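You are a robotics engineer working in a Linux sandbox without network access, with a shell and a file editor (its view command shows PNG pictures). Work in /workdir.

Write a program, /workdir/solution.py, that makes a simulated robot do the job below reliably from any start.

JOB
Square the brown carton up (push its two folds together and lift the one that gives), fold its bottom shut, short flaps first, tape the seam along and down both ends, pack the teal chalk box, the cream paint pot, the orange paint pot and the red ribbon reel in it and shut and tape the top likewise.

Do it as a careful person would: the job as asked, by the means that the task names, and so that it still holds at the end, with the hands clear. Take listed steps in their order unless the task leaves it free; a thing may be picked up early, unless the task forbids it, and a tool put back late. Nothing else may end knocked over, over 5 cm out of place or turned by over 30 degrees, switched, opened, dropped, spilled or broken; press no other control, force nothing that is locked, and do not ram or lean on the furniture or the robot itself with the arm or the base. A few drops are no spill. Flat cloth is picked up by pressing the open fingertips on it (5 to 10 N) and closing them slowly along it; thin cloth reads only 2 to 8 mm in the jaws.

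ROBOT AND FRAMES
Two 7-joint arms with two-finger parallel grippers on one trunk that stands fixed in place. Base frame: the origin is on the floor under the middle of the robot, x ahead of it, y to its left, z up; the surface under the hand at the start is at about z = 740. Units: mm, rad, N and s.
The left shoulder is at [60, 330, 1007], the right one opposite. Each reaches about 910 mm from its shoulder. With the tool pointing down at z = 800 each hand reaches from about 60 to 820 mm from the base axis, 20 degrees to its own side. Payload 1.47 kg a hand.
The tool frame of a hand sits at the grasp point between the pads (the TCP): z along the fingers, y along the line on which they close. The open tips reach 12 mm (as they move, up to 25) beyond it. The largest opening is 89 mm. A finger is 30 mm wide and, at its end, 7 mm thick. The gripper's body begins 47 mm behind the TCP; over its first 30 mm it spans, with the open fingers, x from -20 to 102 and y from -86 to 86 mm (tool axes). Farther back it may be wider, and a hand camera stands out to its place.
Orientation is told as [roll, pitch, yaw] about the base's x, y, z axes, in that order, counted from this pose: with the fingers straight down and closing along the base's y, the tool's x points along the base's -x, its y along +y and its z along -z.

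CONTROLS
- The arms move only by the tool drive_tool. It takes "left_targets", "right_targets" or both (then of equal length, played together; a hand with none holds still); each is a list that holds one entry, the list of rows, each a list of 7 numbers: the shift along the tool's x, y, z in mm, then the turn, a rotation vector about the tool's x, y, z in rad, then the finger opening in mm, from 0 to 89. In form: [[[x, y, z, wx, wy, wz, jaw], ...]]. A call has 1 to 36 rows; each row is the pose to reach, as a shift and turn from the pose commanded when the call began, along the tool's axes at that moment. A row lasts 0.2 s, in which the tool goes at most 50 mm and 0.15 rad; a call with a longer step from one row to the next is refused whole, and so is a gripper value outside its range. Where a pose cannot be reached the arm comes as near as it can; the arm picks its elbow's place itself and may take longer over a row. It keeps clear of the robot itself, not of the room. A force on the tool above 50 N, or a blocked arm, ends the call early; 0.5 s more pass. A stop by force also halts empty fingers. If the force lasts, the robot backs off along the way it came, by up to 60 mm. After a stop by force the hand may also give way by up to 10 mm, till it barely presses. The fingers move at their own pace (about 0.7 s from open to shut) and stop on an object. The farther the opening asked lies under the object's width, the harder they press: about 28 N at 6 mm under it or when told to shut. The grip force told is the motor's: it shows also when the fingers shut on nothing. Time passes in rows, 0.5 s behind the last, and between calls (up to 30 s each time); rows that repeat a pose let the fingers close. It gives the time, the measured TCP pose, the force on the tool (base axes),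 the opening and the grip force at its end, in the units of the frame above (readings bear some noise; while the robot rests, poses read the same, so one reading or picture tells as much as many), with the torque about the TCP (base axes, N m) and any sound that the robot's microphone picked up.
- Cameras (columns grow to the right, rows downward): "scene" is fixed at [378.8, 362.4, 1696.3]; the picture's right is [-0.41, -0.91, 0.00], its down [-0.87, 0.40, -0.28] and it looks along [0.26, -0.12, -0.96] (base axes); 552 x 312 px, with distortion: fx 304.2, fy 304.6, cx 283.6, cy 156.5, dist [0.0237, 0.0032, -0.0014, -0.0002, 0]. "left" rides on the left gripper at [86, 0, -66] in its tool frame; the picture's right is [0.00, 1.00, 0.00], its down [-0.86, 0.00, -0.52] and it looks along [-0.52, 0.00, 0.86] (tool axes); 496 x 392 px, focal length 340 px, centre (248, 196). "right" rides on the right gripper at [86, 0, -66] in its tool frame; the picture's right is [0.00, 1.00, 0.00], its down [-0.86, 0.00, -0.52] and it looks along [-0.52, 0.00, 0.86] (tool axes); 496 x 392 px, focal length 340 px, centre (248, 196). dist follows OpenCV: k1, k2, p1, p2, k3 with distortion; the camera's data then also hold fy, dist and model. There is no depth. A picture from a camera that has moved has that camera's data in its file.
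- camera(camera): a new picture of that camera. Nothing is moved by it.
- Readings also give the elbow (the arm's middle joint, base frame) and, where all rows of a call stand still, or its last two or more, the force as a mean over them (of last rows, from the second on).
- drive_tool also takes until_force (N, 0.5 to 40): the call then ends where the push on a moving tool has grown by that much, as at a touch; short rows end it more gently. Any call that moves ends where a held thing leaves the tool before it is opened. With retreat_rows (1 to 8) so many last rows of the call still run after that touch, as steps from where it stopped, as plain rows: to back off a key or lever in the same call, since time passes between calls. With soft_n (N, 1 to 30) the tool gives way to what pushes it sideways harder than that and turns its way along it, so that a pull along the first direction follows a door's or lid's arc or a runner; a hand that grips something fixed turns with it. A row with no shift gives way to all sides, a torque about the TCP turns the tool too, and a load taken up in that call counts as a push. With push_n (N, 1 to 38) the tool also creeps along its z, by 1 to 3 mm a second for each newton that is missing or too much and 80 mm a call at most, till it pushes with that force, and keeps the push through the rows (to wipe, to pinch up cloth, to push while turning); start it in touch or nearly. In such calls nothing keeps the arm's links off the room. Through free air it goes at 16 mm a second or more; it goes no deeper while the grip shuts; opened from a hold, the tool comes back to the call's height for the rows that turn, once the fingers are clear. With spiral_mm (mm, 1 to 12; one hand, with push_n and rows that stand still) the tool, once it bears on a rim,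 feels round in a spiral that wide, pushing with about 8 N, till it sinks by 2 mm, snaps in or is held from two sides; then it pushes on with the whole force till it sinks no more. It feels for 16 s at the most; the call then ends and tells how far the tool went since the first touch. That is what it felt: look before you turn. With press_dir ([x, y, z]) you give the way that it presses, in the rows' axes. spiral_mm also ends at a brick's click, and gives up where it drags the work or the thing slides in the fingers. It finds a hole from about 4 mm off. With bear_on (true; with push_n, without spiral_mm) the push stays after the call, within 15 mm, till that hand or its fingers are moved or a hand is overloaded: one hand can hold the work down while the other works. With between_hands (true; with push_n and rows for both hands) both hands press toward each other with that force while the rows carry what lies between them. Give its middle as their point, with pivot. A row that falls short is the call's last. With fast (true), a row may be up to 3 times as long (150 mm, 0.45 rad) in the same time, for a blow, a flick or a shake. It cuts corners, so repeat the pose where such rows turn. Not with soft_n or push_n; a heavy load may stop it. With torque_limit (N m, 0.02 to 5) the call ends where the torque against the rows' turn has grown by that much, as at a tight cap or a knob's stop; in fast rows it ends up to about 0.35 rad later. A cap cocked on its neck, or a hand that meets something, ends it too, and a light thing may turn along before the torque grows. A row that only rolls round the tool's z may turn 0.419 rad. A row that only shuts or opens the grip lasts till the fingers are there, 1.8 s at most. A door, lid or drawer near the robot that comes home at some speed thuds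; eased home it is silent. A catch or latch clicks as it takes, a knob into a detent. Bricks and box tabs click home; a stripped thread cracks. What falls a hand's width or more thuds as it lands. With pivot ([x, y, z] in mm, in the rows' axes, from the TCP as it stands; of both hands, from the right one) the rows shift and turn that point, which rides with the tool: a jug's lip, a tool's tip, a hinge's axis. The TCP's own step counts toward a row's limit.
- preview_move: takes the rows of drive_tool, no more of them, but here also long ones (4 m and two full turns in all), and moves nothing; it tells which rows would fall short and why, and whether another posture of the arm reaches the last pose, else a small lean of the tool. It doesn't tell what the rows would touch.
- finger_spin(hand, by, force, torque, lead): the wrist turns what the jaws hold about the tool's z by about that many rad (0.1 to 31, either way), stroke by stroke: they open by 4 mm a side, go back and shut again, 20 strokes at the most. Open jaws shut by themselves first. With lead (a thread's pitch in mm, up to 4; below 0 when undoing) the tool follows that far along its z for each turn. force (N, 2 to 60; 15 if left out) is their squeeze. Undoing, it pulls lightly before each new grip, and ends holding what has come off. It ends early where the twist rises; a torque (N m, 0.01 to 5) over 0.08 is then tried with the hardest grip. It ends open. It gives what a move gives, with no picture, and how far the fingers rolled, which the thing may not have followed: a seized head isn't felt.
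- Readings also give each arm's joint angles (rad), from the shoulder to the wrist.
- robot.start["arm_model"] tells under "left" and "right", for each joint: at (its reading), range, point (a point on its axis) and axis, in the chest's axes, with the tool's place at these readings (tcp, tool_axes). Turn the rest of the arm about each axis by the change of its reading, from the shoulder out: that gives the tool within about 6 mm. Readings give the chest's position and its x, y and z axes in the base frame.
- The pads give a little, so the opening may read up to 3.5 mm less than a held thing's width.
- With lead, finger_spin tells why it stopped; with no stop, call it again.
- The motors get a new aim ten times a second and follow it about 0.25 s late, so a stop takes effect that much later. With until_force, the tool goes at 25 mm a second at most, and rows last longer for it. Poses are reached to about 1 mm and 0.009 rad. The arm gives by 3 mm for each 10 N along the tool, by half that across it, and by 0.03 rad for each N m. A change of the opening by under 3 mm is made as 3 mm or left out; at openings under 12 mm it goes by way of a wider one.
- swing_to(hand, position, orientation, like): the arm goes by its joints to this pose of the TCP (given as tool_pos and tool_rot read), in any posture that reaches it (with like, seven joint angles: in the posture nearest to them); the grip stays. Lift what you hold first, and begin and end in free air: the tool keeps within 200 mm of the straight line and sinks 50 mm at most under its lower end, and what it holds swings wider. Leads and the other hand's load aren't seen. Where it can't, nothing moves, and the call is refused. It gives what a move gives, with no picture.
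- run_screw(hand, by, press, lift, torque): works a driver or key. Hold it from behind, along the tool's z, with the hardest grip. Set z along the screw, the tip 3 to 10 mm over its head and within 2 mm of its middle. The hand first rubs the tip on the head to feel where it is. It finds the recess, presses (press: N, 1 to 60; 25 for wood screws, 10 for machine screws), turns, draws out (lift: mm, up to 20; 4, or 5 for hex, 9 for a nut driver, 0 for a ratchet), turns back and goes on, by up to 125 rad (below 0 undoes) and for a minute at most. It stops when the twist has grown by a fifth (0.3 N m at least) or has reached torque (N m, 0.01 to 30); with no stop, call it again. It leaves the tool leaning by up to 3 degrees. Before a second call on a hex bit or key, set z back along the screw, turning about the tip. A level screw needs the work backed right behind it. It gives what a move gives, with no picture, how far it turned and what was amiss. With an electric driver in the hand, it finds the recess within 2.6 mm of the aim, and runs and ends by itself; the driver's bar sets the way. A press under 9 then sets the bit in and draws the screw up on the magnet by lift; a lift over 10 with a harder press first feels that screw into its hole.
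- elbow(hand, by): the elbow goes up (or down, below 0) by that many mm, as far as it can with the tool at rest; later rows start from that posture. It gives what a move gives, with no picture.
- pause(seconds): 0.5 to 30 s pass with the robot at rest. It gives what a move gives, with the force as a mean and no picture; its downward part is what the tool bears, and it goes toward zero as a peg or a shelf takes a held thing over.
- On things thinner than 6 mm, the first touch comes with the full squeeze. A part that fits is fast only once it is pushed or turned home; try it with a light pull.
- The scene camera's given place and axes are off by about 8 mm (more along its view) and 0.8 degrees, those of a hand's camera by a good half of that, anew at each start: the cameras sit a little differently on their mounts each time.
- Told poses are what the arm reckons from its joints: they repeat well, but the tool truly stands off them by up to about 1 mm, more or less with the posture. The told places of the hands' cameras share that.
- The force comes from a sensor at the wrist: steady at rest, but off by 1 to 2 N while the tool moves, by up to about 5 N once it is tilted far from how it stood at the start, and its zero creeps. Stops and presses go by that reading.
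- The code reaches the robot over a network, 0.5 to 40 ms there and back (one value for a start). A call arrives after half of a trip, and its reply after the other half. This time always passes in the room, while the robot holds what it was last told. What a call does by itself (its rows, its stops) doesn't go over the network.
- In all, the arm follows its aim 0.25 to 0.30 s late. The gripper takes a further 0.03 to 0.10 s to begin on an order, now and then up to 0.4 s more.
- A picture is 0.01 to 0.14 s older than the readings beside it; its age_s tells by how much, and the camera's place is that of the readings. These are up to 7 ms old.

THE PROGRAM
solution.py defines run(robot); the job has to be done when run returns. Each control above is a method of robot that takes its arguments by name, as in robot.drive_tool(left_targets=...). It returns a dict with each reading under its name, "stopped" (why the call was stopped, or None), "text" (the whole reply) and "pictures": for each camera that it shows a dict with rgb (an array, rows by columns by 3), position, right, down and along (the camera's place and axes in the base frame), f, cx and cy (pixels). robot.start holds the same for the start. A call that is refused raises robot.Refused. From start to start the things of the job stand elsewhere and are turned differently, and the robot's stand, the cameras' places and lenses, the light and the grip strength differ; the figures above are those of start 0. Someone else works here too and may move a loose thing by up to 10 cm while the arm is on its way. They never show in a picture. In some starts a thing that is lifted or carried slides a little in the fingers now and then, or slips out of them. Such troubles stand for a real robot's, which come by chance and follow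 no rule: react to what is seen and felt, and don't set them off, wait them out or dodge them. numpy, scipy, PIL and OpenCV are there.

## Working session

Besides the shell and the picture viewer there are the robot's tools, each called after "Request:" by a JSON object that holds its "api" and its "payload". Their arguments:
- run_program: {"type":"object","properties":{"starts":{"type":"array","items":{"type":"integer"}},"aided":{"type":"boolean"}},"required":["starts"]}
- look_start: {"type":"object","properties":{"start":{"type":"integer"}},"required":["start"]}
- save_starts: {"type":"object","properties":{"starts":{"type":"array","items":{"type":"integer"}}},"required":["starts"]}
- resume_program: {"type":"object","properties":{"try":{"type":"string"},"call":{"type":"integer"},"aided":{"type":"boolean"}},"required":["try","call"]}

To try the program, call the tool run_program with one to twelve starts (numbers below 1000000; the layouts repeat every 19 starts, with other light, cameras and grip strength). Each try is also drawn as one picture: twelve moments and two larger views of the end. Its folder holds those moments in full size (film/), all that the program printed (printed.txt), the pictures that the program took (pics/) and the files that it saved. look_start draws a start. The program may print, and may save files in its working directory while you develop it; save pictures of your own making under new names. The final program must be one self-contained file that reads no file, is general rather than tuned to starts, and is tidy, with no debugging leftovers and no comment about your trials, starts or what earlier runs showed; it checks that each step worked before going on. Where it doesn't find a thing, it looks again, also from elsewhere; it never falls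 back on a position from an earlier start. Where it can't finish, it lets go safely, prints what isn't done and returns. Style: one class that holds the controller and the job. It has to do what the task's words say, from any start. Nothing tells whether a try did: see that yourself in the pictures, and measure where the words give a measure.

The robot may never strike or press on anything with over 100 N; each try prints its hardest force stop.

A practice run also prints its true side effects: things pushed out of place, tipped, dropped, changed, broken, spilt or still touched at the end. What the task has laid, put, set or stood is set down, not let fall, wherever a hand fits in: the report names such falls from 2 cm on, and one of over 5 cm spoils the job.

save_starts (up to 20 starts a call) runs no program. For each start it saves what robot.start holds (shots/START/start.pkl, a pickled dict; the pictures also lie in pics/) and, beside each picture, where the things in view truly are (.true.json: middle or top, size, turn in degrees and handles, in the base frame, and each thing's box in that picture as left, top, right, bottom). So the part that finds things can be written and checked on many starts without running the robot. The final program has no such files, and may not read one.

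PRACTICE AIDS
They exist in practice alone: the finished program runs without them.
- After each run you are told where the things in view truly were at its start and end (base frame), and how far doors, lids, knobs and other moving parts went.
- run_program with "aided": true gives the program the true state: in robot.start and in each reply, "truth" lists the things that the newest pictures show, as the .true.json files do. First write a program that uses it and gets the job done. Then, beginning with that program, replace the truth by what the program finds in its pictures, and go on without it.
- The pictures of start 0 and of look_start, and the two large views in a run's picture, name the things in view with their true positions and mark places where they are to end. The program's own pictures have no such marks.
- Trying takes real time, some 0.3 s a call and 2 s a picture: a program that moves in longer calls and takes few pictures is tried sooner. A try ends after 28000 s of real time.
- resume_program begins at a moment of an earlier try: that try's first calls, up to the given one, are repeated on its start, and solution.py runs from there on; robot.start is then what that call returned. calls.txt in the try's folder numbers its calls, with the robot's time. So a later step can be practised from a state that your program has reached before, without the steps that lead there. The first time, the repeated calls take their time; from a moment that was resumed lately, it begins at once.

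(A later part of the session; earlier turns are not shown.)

```bash
cd /workdir; wc -l src/*.py; cat src/a_head.py src/a_shapes.py src/b_motion.py
```

```text
  119 src/a_head.py
  130 src/a_shapes.py
  375 src/b_motion.py
  162 src/c_eyes.py
   38 src/c_room.py
  254 src/d_find.py
  285 src/e_square.py
   75 src/f_flaps.py
  222 src/g_tape.py
  151 src/h_pack.py
 1811 total
"""Squares up a flat carton, tapes its bottom, packs four things in it and tapes its top.

Lengths are in mm and angles in degrees. A pose is (position, rotation matrix); a way point is
(position, rotation matrix, jaw opening). A place on the table is (x, y, yaw).
"""
import contextlib
import functools
import itertools
import math
import re

import cv2
import numpy as np
from scipy.optimize import least_squares
from scipy.spatial.transform import Rotation

X, Y, Z = np.eye(3)
HANDS = ('left', 'right')
TOOL_DOWN = np.diag([-1.0, 1.0, -1.0])
TABLE = 740.0
CAMERA_PLACE, CAMERA_TILT = np.array([86.0, 0.0, -66.0]), 31.1
FINGER_EDGE = 13.6


def vec(*values):
    return np.array(values, float)


def unit(v):
    return np.asarray(v, float) / np.linalg.norm(v)


def sin(angle):
    return math.sin(math.radians(angle))


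def cos(angle):
    return math.cos(math.radians(angle))


def wrap(angle):
    return (angle + 180) % 360 - 180


def heading(v):
    return math.degrees(math.atan2(v[1], v[0]))


def along(yaw):
    return vec(cos(yaw), sin(yaw), 0)


def turn(axis, angle):
    return Rotation.from_rotvec(unit(axis) * math.radians(angle)).as_matrix()


def rotation_between(a, b):
    """Rotation vector, in a's axes, that takes orientation a to b."""
    return Rotation.from_matrix(a.T @ b).as_rotvec()


def frame(z, x):
    """The orientation with this z axis and its x axis as near to x as can be."""
    z = unit(z)
    x = unit(x - z * np.dot(x, z))
    return np.column_stack([x, np.cross(z, x), z])


def axes(place, height=0.0):
    """The point at this height over a place on the table, and the place's two level axes."""
    return vec(place[0], place[1], TABLE + height), along(place[2]), along(place[2] + 90)


def tip_reach(opening):
    """How far the fingertips reach beyond the TCP."""
    return math.sqrt(55 ** 2 - (opening / 2 - 9) ** 2) - 29.9


def tool(yaw, lean=0.0):
    """Fingers down and the camera towards yaw; with a lean the fingers point to the camera's side."""
    return frame(-Z * cos(lean) + along(yaw) * sin(lean), along(yaw))


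def viewpoint(target, yaw=0.0, tilt=0.0, distance=400.0):
    """The way point from which the camera sees a target, from the side at yaw and tilt off the vertical."""
    rotation = tool(yaw, CAMERA_TILT - tilt - 4)
    return target + (Z * cos(tilt) + along(yaw) * sin(tilt)) * distance - rotation @ CAMERA_PLACE, rotation, 89


def palm_frame(out, tilt, forth=-Z, camera=1):
    """Both fingers' side edges face against out and lean in by tilt; the camera is outside (1) or inside (-1)."""
    return frame(forth * cos(tilt) - out * sin(tilt), out * camera)


def palm(point, out, tilt, forth=-Z, camera=1):
    """The way point that sets the inner corners of the half open fingertips on both sides of a point."""
    rotation = palm_frame(out, tilt, forth, camera)
    return point - rotation @ vec(-FINGER_EDGE * camera, 0, tip_reach(60)), rotation, 60


def on_flap(hinge, out, fold, lever, rotation, opening=0, off=0.0):
    """The way point with the fingertips on the outside of a flap that is folded so far, at lever from its hinge."""
    normal = out * cos(fold) + Z * sin(fold)
    bulk = 15 * abs(rotation[:, 0] @ normal) + (opening / 2 + 5) * abs(rotation[:, 1] @ normal)
    tip = hinge + (Z * cos(fold) - out * sin(fold)) * lever + normal * (3.5 + off + bulk)
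    return tip - rotation[:, 2] * tip_reach(opening), rotation, opening


def raised(way, by):
    return (way[0] + Z * by, *way[1:])


def swing_of(direction):
    """The shortest rotation that takes straight down to this direction."""
    axis = np.cross(-Z, direction)
    if np.linalg.norm(axis) < 1e-9:
        return np.eye(3)
    return turn(axis, math.degrees(math.acos(np.clip(-direction[2], -1, 1))))

# Shapes: each is a list of convex bodies (corner points, colour).

LENGTH, WIDTH, HEIGHT, CARD = 220.0, 150.0, 96.0, 3.5
FLAP, FLAT = 75.0, 2.0
# The goods: colour, size, and place in the carton (-1 at its near end, 0 in its middle, 1 at its far end).
GOODS = {'teal chalk box': ('teal', (88, 50, 24), 0), 'cream paint pot': ('cream', (47, 47, 54), -1),
         'orange paint pot': ('orange', (47, 47, 54), 1), 'red ribbon reel': ('red', (54, 54, 31), 0)}
COLOURS = {'card': (0.46, 0.04), 'orange': (1.05, 0.07), 'red': (0.72, -0.35), 'teal': (-0.42, 0.19),
           'cream': (0.13, 0.03)}
CORNERS = np.array(list(itertools.product((0, 1), repeat=3)), float)


def brick(corner, *edges):
    return corner + CORNERS @ np.array(edges)


def drum(x, y, radius, low, high):
    return np.array([(x + radius * cos(a), y + radius * sin(a), z) for a in range(0, 360, 15) for z in (low, high)])


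def placed(bodies, origin, rotation):
    return [(points @ rotation.T + origin, colour) for points, colour in bodies]


def tube(corner=90.0, upper=(0, 0), lower=(0, 0)):
    """The carton about its middle: x along the long walls, z along the tube.

    corner is the angle between its walls; upper and lower tell how far the (short, long) flaps are folded.
    """
    slant = along(corner) * WIDTH
    ring = np.array([0 * X, X * LENGTH, X * LENGTH + slant, slant]) - (X * LENGTH + slant) / 2
    bodies = []
    for i, start in enumerate(ring):
        side = ring[(i + 1) % 4] - start
        forth = unit(side)
        out = vec(forth[1], -forth[0], 0)
        bodies.append(brick(start - Z * HEIGHT / 2, side, out * CARD, Z * HEIGHT))
        for up, folds in ((Z, upper), (-Z, lower)):
            fold = folds[1 - i % 2]
            hinge = start + forth * 3 + up * (HEIGHT / 2 - CARD * (i % 2))
            bodies.append(brick(hinge, side - forth * 6, (out * cos(fold) + up * sin(fold)) * CARD,
                                (up * cos(fold) - out * sin(fold)) * FLAP))
    return [(body, 'card') for body in bodies]


def lying_tube(values):
    """The carton on a long wall, at (x, y, yaw, corner angle); the flat blank is one such."""
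    middle, u, v = axes(values, CARD + sin(values[3]) * WIDTH / 2)
    return placed(tube(values[3]), middle, np.column_stack([u, Z, -v]))


def flat_blank(values):
    return lying_tube((*values, FLAT))


def standing_tube(values):
    """The carton on its open flaps, at (x, y, yaw, corner angle, folds of the short and long upper flaps)."""
    return placed(tube(values[3], values[4:6]), axes(values, WAIST[standing_tube])[0], turn(Z, values[2]))


def carton_on_end(place):
    """The carton on a short wall, with its shut end ahead."""
    middle, u, v = axes(place, LENGTH / 2 + CARD)
    return placed(tube(90, (90, 90)), middle, np.column_stack([-Z, v, u]))


def upright_carton(values):
    """The carton on its shut bottom; values as for the standing tube."""
    return placed(tube(values[3], values[4:6], (90, 90)), axes(values, WAIST[upright_carton])[0], turn(Z, values[2]))


WAIST = {standing_tube: 124.0, carton_on_end: 113.5, upright_carton: 51.5}
# How the walls and flaps may stand: the values that follow a shape's place.
OPEN, SHORT_FOLDED, FOLDED, TAPED = (90, 0, 0), (90, 65, 3), (90, 86, 42), (90, 90, 90)
FORMS = {lying_tube: [(82,), (60,), (40,), (20,), (FLAT,)], carton_on_end: [],
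         standing_tube: [OPEN, SHORT_FOLDED, FOLDED, TAPED], upright_carton: [OPEN, SHORT_FOLDED, FOLDED, TAPED]}


def good(name, tipped=False):
    """The shape of one of the goods, as a function of its place, and its size; it may lie tipped over."""
    colour, size, _ = GOODS[name]
    length, width, height = size
    if length > width:
        body = brick(-vec(*size) / 2, *np.diag(size))
    else:
        body = drum(0, 0, width / 2 - 0.5, -height / 2, height / 2)
    if tipped:
        rotation = turn(Y if height > width else X, 90)
        body, size = body @ rotation.T, np.abs(rotation @ size).round()
    return lambda place: placed([(body, colour)], axes(place, size[2] / 2)[0], turn(Z, place[2])), size


# The tape gun in its own axes: x from the handle to the roller, z along the roller.
GUN_HUB = vec(35.7, 10.3, 0)
GUN = [(drum(*GUN_HUB[:2], 53.3, -23, 24.5), 'orange'), (drum(*GUN_HUB[:2], 36.1, 24.4, 24.9), 'red'),
       (brick(vec(-152, -27.2, -13.2), X * 128, Y * 21.4, Z * 26.4), 'red')]
GUN_HEIGHT = 29.0
ROLLER, NOSE, GUN_GRIP, HANDLE_END = vec(141.5, -51, 0), vec(150, -17, -29), vec(-48, -17, 1), vec(-132, -17, 0)
GUN_SEAT = (vec(-55, -17, -2), tool(0, 45))
# The ways in which the gun rests, by its roll about the handle: how far its nose is raised, and its height.
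GUN_RESTS = {0: (0, GUN_HEIGHT), 180: (4, 27), 90: (7, 45), -90: (21, 50)}


def lying_gun(place, rest=0):
    """What shows of the gun; upside down, its plate hides most of the roll."""
    pitch, height = GUN_RESTS[rest]
    roll = GUN[0][0][GUN[0][0][:, 1] > 18] if rest == 180 else GUN[0][0]
    return placed([(roll, 'orange'), *GUN[1 + bool(rest):]], axes(place, height)[0],
                  turn(Z, place[2]) @ turn(Y, -pitch) @ turn(X, rest))


def gun_frame(u, slope):
    """The gun's axes with its roller across u and its handle raised by slope from the direction against u."""
    x = u * cos(slope) - Z * sin(slope)
    y = u * sin(slope) + Z * cos(slope)
    return np.column_stack([x, y, np.cross(x, y)])


def gun_pose(seat, roller, u, slope):
    """The way point that puts the roller at a point; seat is the tool's pose in the gun's axes."""
    basis = gun_frame(u, slope)
    return roller + basis @ (seat[0] - ROLLER), basis @ seat[1], 0


# How far the blank slides while it opens.
SLIDE = 90.0
# The height of the carton's floor, and the hand's lean and yaw at each place in the carton.
FLOOR = 2 * CARD
STANCES = {-1: (-20, 0), 0: (8, -40), 1: (-20, -180)}


class Unfinished(Exception):
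    """A step of the job could not be done."""


class Slipped(Unfinished):
    """What a hand held has left its fingers."""


class CartonJob:
    """The controller of both arms, what they see, and the steps of the job."""

    def __init__(self, robot):
        self.robot = robot
        self.now = robot.start
        self.heard = []
        self.aim = {}
        self.jaw = {hand: min(89.0, robot.start[hand + '_width']) for hand in HANDS}
        self.chain = {hand: self.read_chain(robot.start['arm_model'][hand]) for hand in HANDS}
        self.mount = {hand: np.zeros(6) for hand in HANDS}
        self.grey = {}
        self.held = {}
        self.places = {}
        self.sizes = {name: size for name, (_, size, _) in GOODS.items()}
        self.front = self.side = self.leaflet = self.station = None
        self.carton = self.shape = self.earlier = self.doubted = self.seat = self.taken = self.gun_home = None
        self.gun_rest = 0
        self.sync()

    # Readings

    def pose(self, hand):
        rotation = Rotation.from_euler('xyz', self.now[hand + '_tool_rot']).as_matrix()
        return vec(*self.now[hand + '_tool_pos']), rotation @ TOOL_DOWN

    def force(self, hand):
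        return vec(*self.now[hand + '_ft_force'])

    def width(self, hand):
        return self.now[hand + '_width']

    def joints(self, hand):
        return vec(*self.now[hand + '_joint angles'])

    def sync(self, hands=HANDS):
        for hand in hands:
            self.aim[hand] = self.pose(hand)

    def note(self, reply):
        self.now = reply
        if reply.get('heard'):
            self.heard.append(reply['heard'])
        return reply

    # The arms' kinematics and the room that they take

    def read_chain(self, model):
        chest = vec(*self.now['chest position'])
        axis = np.array([unit(a) for a in model['axis']])
        cross = [np.cross(np.eye(3), a) for a in axis]
        return dict(at=vec(*model['at']), range=np.array(model['range']).T, axis=axis, cross=cross,
                    cross2=[k @ k for k in cross], point=np.array(model['point']) + chest,
                    tcp=vec(*model['tcp']) + chest,
                    rotation=Rotation.from_matrix(np.array(model['tool_axes']).T).as_matrix())

    def forward(self, hand, q):
        """The tool's pose, and each joint's point and axis, at these joint angles."""
        chain = self.chain[hand]
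        rotation, shift = np.eye(3), np.zeros(3)
        points, directions = np.empty((7, 3)), np.empty((7, 3))
        for i, angle in enumerate(q - chain['at']):
            points[i] = rotation @ chain['point'][i] + shift
            directions[i] = rotation @ chain['axis'][i]
            rotation = rotation + rotation @ (math.sin(angle) * chain['cross'][i]
                                              + (1 - math.cos(angle)) * chain['cross2'][i])
            shift = points[i] - rotation @ chain['point'][i]
        return rotation @ chain['tcp'] + shift, rotation @ chain['rotation'], points, directions

    @staticmethod
    def jacobian(at, _, points, directions):
        return np.vstack([np.cross(directions, at - points).T / 300, directions.T])

    def refine(self, hand, position, rotation, q, third=0.15):
        """Joint angles near q for this pose, or None; third is how readily the third joint turns."""
        low, high = self.chain[hand]['range']
        for _ in range(25):
            at, facing, points, directions = self.forward(hand, q)
            error = np.r_[(position - at) / 300, facing @ rotation_between(facing, rotation)]
            if np.linalg.norm(error) < 2e-3:
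                return q
            jacobian = self.jacobian(at, facing, points, directions)
            eased = jacobian.T * vec(1, 1, third, 1, 1, 1, 1)[:, None]
            step = eased @ np.linalg.solve(jacobian @ eased + 1e-3 * np.eye(6), error)
            q = np.clip(q + step * min(1, 0.4 / np.abs(step).max()), low + 0.04, high - 0.04)
        return None

    def inverse(self, hand, position, rotation):
        """Joint angles with the elbow up for this pose, or None if there are none."""
        sense = self.chain[hand]['axis'][0][2]
        wrist = position - rotation[:, 2] * 247 - self.chain[hand]['point'][0]
        roll = math.radians(heading(wrist) - self.twist(hand, position, rotation)) * sense
        for fifth, last in ((0, roll), (-1.7, -2), (1.7, 2), (-1.7, 1), (1.7, -1)) if np.linalg.norm(wrist) < 780 else ():
            q = self.refine(hand, position, rotation, vec(math.radians(heading(wrist)) * sense, 0.1, 0, 2, fifth, 1, last))
            if q is not None:
                return q
        return None

    def within_reach(self, hand, way):
        """The way point, drawn towards the shoulder if the arm is too short for it."""
        outward = (way[0] - self.chain[hand]['point'][0]) * (1, 1, 0)
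        for back in range(0, 180, 15) if np.linalg.norm(outward) > 450 else ():
            if self.inverse(hand, way[0] + unit(outward) * (10 - back), way[1]) is not None:
                return (way[0] - unit(outward) * back, *way[1:])
        return way

    def twist(self, hand, position, rotation):
        """The camera's yaw, counted so that the last joint needn't pass its limit."""
        yaw = heading((swing_of(rotation[:, 2]).T @ rotation)[:, 0])
        bearing = heading(position - rotation[:, 2] * 247 - self.chain[hand]['point'][0])
        return bearing + wrap(yaw - bearing)

    @staticmethod
    def hand_balls(position, rotation, opening):
        """Balls (x, y, z, radius) that make up a hand with its camera and wrist."""
        tip, half = tip_reach(opening), opening / 2
        balls = [(0, 0, -122, 40), (-30, 0, -103, 27), (89, 0, -80, 21), (55, 0, -92, 14),
                 (0, 0, -170, 42), (0, 0, -215, 43), (0, 0, -262, 45)]
        for side in (-1, 1):
            balls += [(x, side * (half + 3), tip - 6, 6) for x in (-9, 9)]
            balls += [(0, side * (half + 9), tip - 32, 15), (0, side * (44 + 0.7 * half), -50, 13),
                      (0, side * 15, -80, 37)]
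        balls = np.array(balls, float)
        balls[:, :3] = balls[:, :3] @ rotation.T + position
        return balls

    def arm_balls(self, hand, q):
        """Balls that make up the elbow and the forearm, which bows to the outer side."""
        _, _, points, directions = self.forward(hand, q)
        elbow, wrist = points[3], points[5]
        bow = directions[5] * (72 if hand == 'left' else -72)
        across = directions[3] * np.sign(directions[3][1])
        balls = [(*(elbow + across * side), 52) for side in ((-40, 62) if hand == 'left' else (-62, 40))]
        balls += [(*(elbow + (wrist - elbow) * part), 48) for part in (0.25, 0.45, 1)]
        balls += [(*(wrist + bow), 42), (*(wrist + bow + (elbow - wrist) * 0.25), 36)]
        return np.array(balls)

    @staticmethod
    def gap(balls, blocks):
        """Least gap between balls and upright blocks (x, y, yaw, half length, half width, rounding, top)."""
        blocks = np.array(blocks, float)
        dx, dy = (balls[:, None, i] - blocks[:, i] for i in (0, 1))
        c, s = np.cos(np.radians(blocks[:, 2])), np.sin(np.radians(blocks[:, 2]))
        a, b = np.abs(dx * c + dy * s) - blocks[:, 3], np.abs(dy * c - dx * s) - blocks[:, 4]
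        level = np.hypot(np.maximum(a, 0), np.maximum(b, 0)) + np.minimum(np.maximum(a, b), 0) - blocks[:, 5]
        up = balls[:, None, 2] - blocks[:, 6]
        outside = np.hypot(np.maximum(level, 0), np.maximum(up, 0))
        return float((outside + np.minimum(np.maximum(level, up), 0) - balls[:, None, 3]).min())

    # Moving

    def play(self, paths, **options):
        """Drives the hands through their rows; False if they fell short or ended at a touch that was felt for."""
        count = max(len(path) for path in paths.values())
        paths = {hand: path + path[-1:] * (count - len(path)) for hand, path in paths.items()}
        first = alarms = 0
        while first < count:
            targets = {}
            for hand, path in paths.items():
                origin, basis = self.aim[hand]
                targets[hand + '_targets'] = [[
                    [float(value) for value in (*(basis.T @ (p - origin)), *rotation_between(basis, r), jaw)]
                    for p, r, jaw in path[first:first + 36]]]
            reply = self.note(self.robot.drive_tool(**targets, **options))
            for hand, path in paths.items():
                position, rotation, self.jaw[hand] = path[first:first + 36][-1]
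                self.aim[hand] = (position, rotation)
            resting = {hand: [self.way(hand)] * count for hand in HANDS}
            if reply['stopped']:
                self.sync()
            self.check_hold()
            if reply['stopped']:
                row = re.search(r'row (\d+)', reply['stopped'])
                alarms += 1
                if 'left the tool' not in reply['stopped'] or not row or alarms > 4:
                    self.ensure('until_force' in options, "a hand met something")
                    return False
                paths = paths if options else {**resting, **paths}
                first += max(0, int(row.group(1)) - 2)
                continue
            short = [hand for hand in paths if hand + ' hand out of reach' in reply['text'] and self.is_off(hand)]
            if short:
                self.sync(short)
                return False
            first += 36
        return True

    def check_hold(self):
        for hand, (name, width) in list(self.held.items()):
            if self.width(hand) < width - 9:
                del self.held[hand]
                self.places[name] = vec(*self.pose(hand)[0][:2], 0)
                raise Slipped(f'the {name} slipped out of the hand')

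    def is_off(self, hand):
        """Whether the tool stands farther from its aim than its load explains."""
        position, rotation = self.pose(hand)
        load = np.linalg.norm(self.force(hand))
        return (np.linalg.norm(position - self.aim[hand][0]) > 2 + 0.8 * load
                or np.linalg.norm(rotation_between(rotation, self.aim[hand][1])) > 0.015 + 0.008 * load)

    def way(self, hand, way=None):
        """A way point, completed from the hand's present aim."""
        present = (*self.aim[hand], self.jaw[hand])
        way = tuple(way or ()) + (None,) * 3
        return tuple(old if new is None else new for old, new in zip(present, way))

    @staticmethod
    def rows_for(a, b, step, spin):
        return max(1, math.ceil(max(np.linalg.norm(b[0] - a[0]) / step,
                                    np.linalg.norm(rotation_between(a[1], b[1])) / spin)))

    @staticmethod
    def between(a, b, count):
        spin = rotation_between(a[1], b[1])
        return [(a[0] + (b[0] - a[0]) * part, a[1] @ Rotation.from_rotvec(spin * part).as_matrix(), b[2])
                for part in np.arange(1, count + 1) / count]

    def move(self, hand, *ways, step=30, spin=0.1, rest=0, **options):
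        """Straight lines through the way points; step and spin are the most that a row may go."""
        path = [self.way(hand)]
        for way in ways:
            way = self.way(hand, way)
            path += self.between(path[-1], way, self.rows_for(path[-1], way, step, spin))
        return self.play({hand: path[1:] + path[-1:] * rest}, **options)

    def move_both(self, *pairs, step=30, spin=0.1, rest=0, **options):
        """As move, with a (left, right) pair of way points that are reached together."""
        paths = {hand: [self.way(hand)] for hand in HANDS}
        for pair in pairs:
            ends = {hand: self.way(hand, way) for hand, way in zip(HANDS, pair)}
            count = max(self.rows_for(paths[hand][-1], ends[hand], step, spin) for hand in HANDS)
            for hand in HANDS:
                paths[hand] += self.between(paths[hand][-1], ends[hand], count)
        return self.play({hand: path[1:] + path[-1:] * rest for hand, path in paths.items()}, **options)

    def shift(self, hand, by, **options):
        return self.move(hand, (self.aim[hand][0] + by,), **options)

    def grip(self, hand, opening):
        return self.move(hand, (None, None, opening), rest=1)

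    def touch(self, hand, by, force):
        """Moves gently until the hand meets something; False if it doesn't."""
        self.shift(hand, by, step=2, until_force=force)
        return bool(self.now['stopped'])

    def press(self, hand, direction, force, give, zero, most=4.0):
        """Moves along a direction until the hand pushes with a force; give is the mm that a newton takes."""
        for _ in range(7):
            missing = force + (self.force(hand) - zero) @ direction
            if abs(missing) < 1.5:
                return True
            self.shift(hand, direction * np.clip(missing * give, -most, most), step=3, rest=3)
        return False

    def flight(self, hand, goal, height, pace):
        """Rows that rise to a height, cross over and come down to the goal, easing in and out."""
        start, goal = self.way(hand), self.way(hand, goal)
        twists = [self.twist(hand, *start[:2]), self.twist(hand, *goal[:2])]
        sense = self.chain[hand]['axis'][0][2]
        q = self.joints(hand)
        if abs(q[6]) > 2.2:
            twists[0] += 360 * round((math.degrees((q[0] - q[6]) * sense) - twists[0]) / 360)
        high = [self.within_reach(hand, raised(way, height - way[0][2]))[0] if height > way[0][2] else way[0]
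                for way in (start, goal)]

        def crossing(part):
            facing = unit(start[1][:, 2] * (1 - part) + goal[1][:, 2] * part)
            return (high[0] + (high[1] - high[0]) * part,
                    swing_of(facing) @ tool(twists[0] + (twists[1] - twists[0]) * part), goal[2])

        course = self.between(start, (high[0], *start[1:]), 20)
        course += [crossing(part) for part in np.arange(1, 61) / 60]
        course += self.between((high[1], *goal[1:]), goal, 20)
        course.insert(0, start)
        cost = np.cumsum([0] + [max(np.linalg.norm(b[0] - a[0]) / 45,
                                    np.linalg.norm(rotation_between(a[1], b[1])) / 0.135, 1e-6)
                                for a, b in zip(course, course[1:])]) / pace
        speeds = np.ones(math.ceil(cost[-1]) + 3)
        for stop in range(0, 200, 36):
            for offset, speed in ((0, 0.3), (-1, 0.3), (1, 0.7), (-2, 0.7)):
                if 0 <= stop + offset < len(speeds):
                    speeds[stop + offset] = speed
        speeds = np.r_[speeds, np.ones(len(speeds) // 18), 0.7, 0.3]
        rows = []
        for at in np.interp(np.cumsum(speeds) / speeds.sum() * cost[-1], cost, np.arange(len(cost))):
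            i = min(int(at), len(course) - 2)
            a, b = course[i], course[i + 1]
            spin = Rotation.from_rotvec(rotation_between(a[1], b[1]) * (at - i)).as_matrix()
            rows.append((a[0] + (b[0] - a[0]) * (at - i), a[1] @ spin, b[2]))
        return rows

    def fly(self, height=0.0, pace=1.0, **goals):
        """Takes one hand or both through free air to their goals."""
        paths = {hand: self.flight(hand, goal, height, pace) for hand, goal in goals.items()}
        for hand, rows in paths.items():
            self.set_elbow(hand, rows)
        if self.play(paths):
            for hand in goals:
                self.set_elbow(hand)
            return True
        return len(goals) > 1 and all([self.fly(height, pace, **{hand: goal}) for hand, goal in goals.items()])

    def wall_room(self, q):
        """The gap between the left arm and the wall."""
        return (self.side or 475) + 10 - (self.arm_balls('left', q) @ (0, 1, 0, 1)).max()

    def postures(self, hand, position, rotation, q):
        """Chains of joint angles that lead from q to other places of the elbow, with the tool at rest."""
        yield [q]
        for sense in (-1, 1):
            chain, way = [q], vec(-1, 0, 1, 0, 0, 0, 0) * sense
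            for _ in range(4):
                free = np.linalg.svd(self.jacobian(*self.forward(hand, chain[-1])))[2][-1]
                way = free * np.sign(free @ way)
                chain = chain + [self.refine(hand, position, rotation, chain[-1] + way * 0.45, 1)]
                if chain[-1] is None:
                    break
                yield chain

    def rehearse(self, hand, chain, rows):
        """The joint angles that follow a chain as the tool goes through rows, or None if it can't."""
        for row in rows:
            chain = chain + [self.refine(hand, *row[:2], chain[-1], 1)]
            if chain[-1] is None:
                return None
        return np.array(chain)

    def best_posture(self, hand, way, q, rows):
        """(ease, chain, course) for the posture from which the arm keeps off the wall and its wrist stays bent."""
        best = (-999, [q], np.array([q]))
        for chain in self.postures(hand, *way[:2], q):
            course = self.rehearse(hand, chain, rows)
            if course is None:
                continue
            later = course[len(chain) - 1:]
            room = min(map(self.wall_room, course[min(1, len(course) - 1):])) if hand == 'left' else np.inf
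            swivel = max(abs(self.forward(hand, angles)[3][3, 2]) for angles in (*later[::4], later[-1]))
            ease = -max(0, 34 - room) ** 2 / 20 - 150 * max(0, swivel - 0.35) ** 2
            ease -= 10 * max(0, abs(later[-1, 2]) - 0.2) + 40 * np.clip(0.45 - later[:, 5].min(), 0, 0.7)
            ease -= 30 * max(0, np.abs(later[:, 4]).max() - 2.5) + 100 * (later[-1, 5] < 0 and abs(later[-1, 4]) > 1.5)
            ease -= 100 * max(0, np.abs(later[:, 6]).max() - 2.8) + (len(chain) + 1 if len(chain) > 1 else 0)
            if ease > best[0]:
                best = (ease, chain, later)
            if best[0] > -3:
                break
        return best

    def set_elbow(self, hand, rows=()):
        """Swings the elbow, which drifts as the arm moves, to its best place for the coming rows."""
        position, rotation = self.aim[hand]
        for q in self.best_posture(hand, self.aim[hand], self.joints(hand), rows)[1][1:]:
            try:
                self.note(self.robot.swing_to(
                    hand=hand, position=position.tolist(), like=q.tolist(),
                    orientation=Rotation.from_matrix(rotation @ TOOL_DOWN).as_euler('xyz').tolist()))
            except self.robot.Refused:
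                return
            self.ensure(not self.now['stopped'], "the arm met something")

    @staticmethod
    def ensure(condition, trouble):
        if not condition:
            raise Unfinished(trouble)
```

```bash
cd /workdir; cat src/c_eyes.py src/c_room.py
```

```text
    # Seeing

    def view(self, hand):
        """A new picture of a hand's camera, as warmth, greenness and lightness against the table's grey."""
        picture = self.robot.camera(camera=hand)['pictures'][hand]
        return self.develop(hand, picture)

    def develop(self, hand, picture):
        red, green, blue = np.log(cv2.GaussianBlur(picture['rgb'].astype(np.float32), (0, 0), 0.8) + 6).transpose(2, 0, 1)
        tint = np.dstack([red - blue, green - (red + blue) / 2, (red + green + blue) / 3])
        if hand not in self.grey:
            plain = (np.abs(tint[..., 0]) < 0.22) & (np.abs(tint[..., 1]) < 0.1)
            plain &= tint[..., 2] > np.percentile(tint[..., 2], 60) - 0.4
            self.grey[hand] = np.median(tint[plain], axis=0)
        tint -= self.grey[hand]
        rows, columns = np.indices(tint.shape[:2])
        fingers = (tint[..., 2] < -0.45) & (np.abs(tint[..., :2]).max(axis=2) < 0.25) & (rows > picture['cy'] + 35)
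        if self.width(hand) > 80:
            fingers &= np.abs(columns - picture['cx']) > 90
        tint[cv2.dilate(fingers.astype(np.uint8), np.ones((7, 7))) > 0] = np.nan
        basis = np.column_stack([picture[name] for name in ('right', 'down', 'along')])
        return dict(hand=hand, tint=tint, position=vec(*picture['position']), basis=basis,
                    darkest=-1.0, f=picture['f'], centre=vec(picture['cx'], picture['cy']) - 0.5)

    def project(self, view, points):
        """Pixels (column, row) of points, with the camera's mount as it has been measured."""
        mount = self.mount[view['hand']]
        local = (points - view['position']) @ view['basis'] - mount[:3]
        local = local + np.cross(local, np.radians(mount[3:]))
        return local[..., :2] / np.maximum(local[..., 2:], 5) * view['f'] + view['centre']

    @staticmethod
    def likeness(view, colour):
        """How much each pixel has of a colour, from 0 to 1."""
        if colour not in view:
            hue = vec(*COLOURS[colour])
            strength = np.linalg.norm(hue)
            share = view['tint'][..., :2] @ hue / strength ** 2
            astray = np.abs(view['tint'][..., :2] @ vec(-hue[1], hue[0])) / strength
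            like = np.minimum(share, 2.2 - astray / (0.03 + 0.1 * strength * np.maximum(share, 1)))
            if colour in ('card', 'cream'):
                like = np.minimum(like, (1.9 - share) * 3 if colour == 'card' else 3 - share)
            view[colour] = np.nan_to_num(np.clip(like * (view['tint'][..., 2] > -1.7), 0, 1), nan=0.5).astype(np.float32)
        return view[colour]

    @staticmethod
    def sample(image, pixels, outside=np.nan):
        flat = np.clip(pixels, -9, 9999).reshape(-1, 2).astype(np.float32)
        flat = np.resize(flat, (len(flat) // 1000 + 1, 1000, 2))
        values = cv2.remap(image, flat, None, cv2.INTER_LINEAR, borderValue=float(outside))
        return values.ravel()[:pixels.size // 2].reshape(pixels.shape[:-1])

    def outline(self, view, bodies):
        """Points on a shape's outline in a picture: (two corners, the part between them, the normal, colour)."""
        marks, first = [], 0
        cover = {colour: np.zeros(view['tint'].shape[:2], np.float32) for _, colour in bodies}
        for points, colour in bodies:
            pixels = np.clip(self.project(view, points), -3000, 3000)
            hull = cv2.convexHull(pixels.astype(np.float32), returnPoints=False)[:, 0]
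            cv2.fillConvexPoly(cover[colour], np.round(pixels[hull] * 16).astype(np.int32), 1, shift=4)
            for a, b in zip(hull, np.roll(hull, -1)):
                side = pixels[b] - pixels[a]
                count = round(np.linalg.norm(side) / 5)
                normal = vec(side[1], -side[0]) / (np.linalg.norm(side) + 1e-9)
                for part in (np.arange(count) + 0.5) / max(count, 1):
                    marks.append((first + a, first + b, part, *normal, *(pixels[a] + side * part),
                                  list(cover).index(colour)))
            first += len(points)
        marks = np.array(marks).reshape(-1, 8)
        for index, colour in enumerate(cover):
            mine = marks[marks[:, 7] == index]
            inner, outer, beyond = (self.sample(cover[colour], mine[:, 5:7] + mine[:, 3:5] * out) for out in (-3, 2, 5))
            yield colour, mine[(inner > 0.9) & (outer < 0.1) & (beyond < 0.1)]

    def edges(self, view, bodies, reach):
        """Where the picture has each colour's edge near the outline, and how many points could be tried."""
        steps = np.arange(-reach - 3, reach + 3.1, 0.5)
        found, tried = [], 0
        for colour, marks in self.outline(view, bodies):
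            pixels = marks[:, None, 5:7] + marks[:, None, 3:5] * steps[:, None]
            like = np.nan_to_num(self.sample(self.likeness(view, colour), pixels), nan=0.5)
            total = np.cumsum(like, axis=1) - like / 2
            drop = (2 * total[:, 6:-6] - total[:, :-12] - total[:, 12:]) / 6
            best = np.argmax(drop - 0.15 * np.abs(steps[6:-6]) / reach, axis=1)
            rows = np.arange(len(marks))
            inner, outer = like[rows, best], like[rows, best + 12]
            middle = ((total[rows, best + 12] - total[rows, best]) / 12 - outer) / np.maximum(inner - outer, 0.1)
            offset = steps[best] + 6 * np.clip(middle, 0.2, 0.8)
            light = self.sample(view['tint'][..., 2].copy(), marks[:, 5:7] + marks[:, 3:5] * (offset[:, None] + 4))
            clear = light > view['darkest']
            marks[:, 5:7] += marks[:, 3:5] * offset[:, None]
            found.append(marks[clear & (drop[rows, best] > 0.4)])
            tried += clear.sum()
        return np.vstack(found), tried

    def fit(self, shape, guess, spread, views, reaches=(12, 6, 3, 3), calibrate=False):
        """The shape's values that lay its outline on the pictures' edges, and the share of it that matches."""
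        count = len(guess)
        guess, spread = vec(*guess), vec(*spread)
        if calibrate:
            guess, spread = np.r_[guess, np.zeros(12)], np.r_[spread, np.tile([5, 5, 5, 0.4, 0.4, 0.4], 2)]

        def misfit(values):
            if calibrate:
                self.mount = dict(zip(HANDS, values[count:].reshape(2, 6)))
            corners = np.vstack([points for points, _ in shape(values[:count])])
            errors = []
            for view, (marks, _) in zip(views, seen):
                a, b = corners[marks[:, 0].astype(int)], corners[marks[:, 1].astype(int)]
                pixels = self.project(view, a + (b - a) * marks[:, 2:3])
                errors.append(((pixels - marks[:, 5:7]) * marks[:, 3:5]).sum(axis=1))
            return np.concatenate(errors)

        def robust(values):
            errors = misfit(values) / (reach / 4)
            return np.r_[errors / (1 + errors ** 2) ** 0.4, (values - guess) / spread]

        values = np.r_[guess[:count], *self.mount.values()][:len(guess)]
        for reach in reaches:
            seen = [self.edges(view, shape(values[:count]), reach) for view in views]
            values = least_squares(robust, values, x_scale=spread, max_nfev=12, ftol=1e-4).x
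        matching = (np.abs(misfit(values)) < 1.5).sum()
        return values[:count], matching / max(20, sum(tried for _, tried in seen))

    def belied(self, bodies, views):
        """The share of the carton's outline with card just outside it or with none just inside."""
        middle, wrong = np.vstack([points for points, _ in bodies]).mean(axis=0), []
        for view in views:
            card = self.likeness(view, 'card')
            steps = np.arange(6, 13, 1.5)[:, None] * view['f'] / np.linalg.norm(middle - view['position'])
            for _, marks in self.outline(view, bodies):
                outer, inner = (marks[:, None, 5:7] + marks[:, None, 3:5] * steps * side for side in (1, -1))
                beyond, light = self.sample(card, outer), self.sample(view['tint'][..., 2].copy(), inner)
                within = self.sample(np.maximum(card, self.likeness(view, 'orange')), inner)
                bad = (beyond > 0.7).all(axis=1) | ((within < 0.35) & (light > -1)).all(axis=1)
                wrong += bad[~np.isnan(beyond + light).any(axis=1)].tolist()
        return sum(wrong) / (len(wrong) + 20)

    def search(self, shape, guess, views, span, turns, step=10):
        """The place within a span and these turns where the shape best covers its colours."""
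        origin = vec(guess[0], guess[1], 0)
        grid = np.arange(-span, span + 1, step)
        shifts = np.array([(x, y, 0) for x in grid for y in grid])
        best = (-1, None)
        for angle in turns:
            scores = []
            for colour in {colour for _, colour in shape(guess)}:
                points = np.vstack([(body + (body.mean(axis=0) - body) * 0.12)[::max(1, len(body) // 16 * 2 - 1)]
                                    for body, own in shape((*guess[:2], guess[2] + angle, *guess[3:])) if own == colour])
                for view in views:
                    if 'soft ' + colour not in view:
                        like = np.where(view['tint'][..., 2] < -1.0, np.maximum(0.5, self.likeness(view, colour)),
                                        self.likeness(view, colour))
                        view['soft ' + colour] = cv2.GaussianBlur(like, (0, 0), 2.5)
                    pixels = self.project(view, shifts[:, None] + points)
                    scores.append(self.sample(view['soft ' + colour], pixels, 0.5).mean(axis=1))
            score = np.mean(scores, axis=0)
            if score.max() > best[0]:
                best = (score.max(), (*(origin + shifts[score.argmax()])[:2], guess[2] + angle, *guess[3:]))
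        return vec(*best[1])


    def steps_across(self, views, middles, runs, normal):
        """Steps in lightness across lines on the table, and where they lead from bare table to something grey."""
        points = middles[:, None] + runs
        sides = [np.concatenate([np.dstack([
            self.sample(view['tint'][..., i].copy(), self.project(view, points + normal * side)) for i in range(3)])
            for view in views], axis=1) for side in (-18, -5, 5, 18)]
        usable = np.all([np.abs(side[..., 0]) < 0.15 for side in sides], axis=0)
        usable &= (sides[1][..., 2] > -0.8) & (np.abs(sides[0][..., 2] - sides[1][..., 2]) < 0.1)
        return np.nan_to_num(sides[2][..., 2] - sides[1][..., 2]), usable

    def table_front(self, views, inside):
        """The x of the table's front edge, looked for from a point on the table."""
        xs = np.arange(inside, 100, -2)
        step, usable = self.steps_across(views, np.outer(xs, X) + Z * TABLE, np.outer(range(-300, 420, 8), Y), -X)
        scores = (usable & (np.abs(step) > 0.08)).sum(axis=1) / (usable.sum(axis=1) + 40)
        first = np.argmax(scores > 0.6 * scores.max())
        return float(xs[first + 2]) if scores.max() > 0.25 and first < len(xs) - 2 else None

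    def table_side(self, views, front):
        """The y of the dark gap between the table and the wall."""
        ys = np.arange(340, 760, 2)
        step, usable = self.steps_across(views, np.outer(ys, Y) + Z * TABLE,
                                         np.outer(front + np.arange(20, 480, 5), X), Y)
        scores = (np.clip(-step, -0.15, 0.15) * usable).sum(axis=1) / (usable.sum(axis=1) + 20)
        return float(ys[scores.argmax()]) if scores.max() > 0.02 else None

    def leaflet_foot(self, views, front, y):
        """The middle and the yaw of the leaflet's lower edge, looked for about this y."""
        xs, best = front + np.arange(330, 600, 3), (0.2, None)
        for yaw, aside in itertools.product(range(-18, 19, 2), range(-90, 91, 30)):
            step, usable = self.steps_across(views, np.outer(xs, X) + vec(0, y + aside, TABLE),
                                             np.outer(range(-204, 205, 12), along(yaw + 90)), along(yaw))
            marked = usable & (step > 0.15)
            scores = (marked.sum(axis=1) - (usable & ~marked).sum(axis=1) / 2) / 50
            if scores.max() > best[0]:
                best = (scores.max(), (float(xs[scores.argmax()]), y + aside, yaw))
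        return best[1]
```

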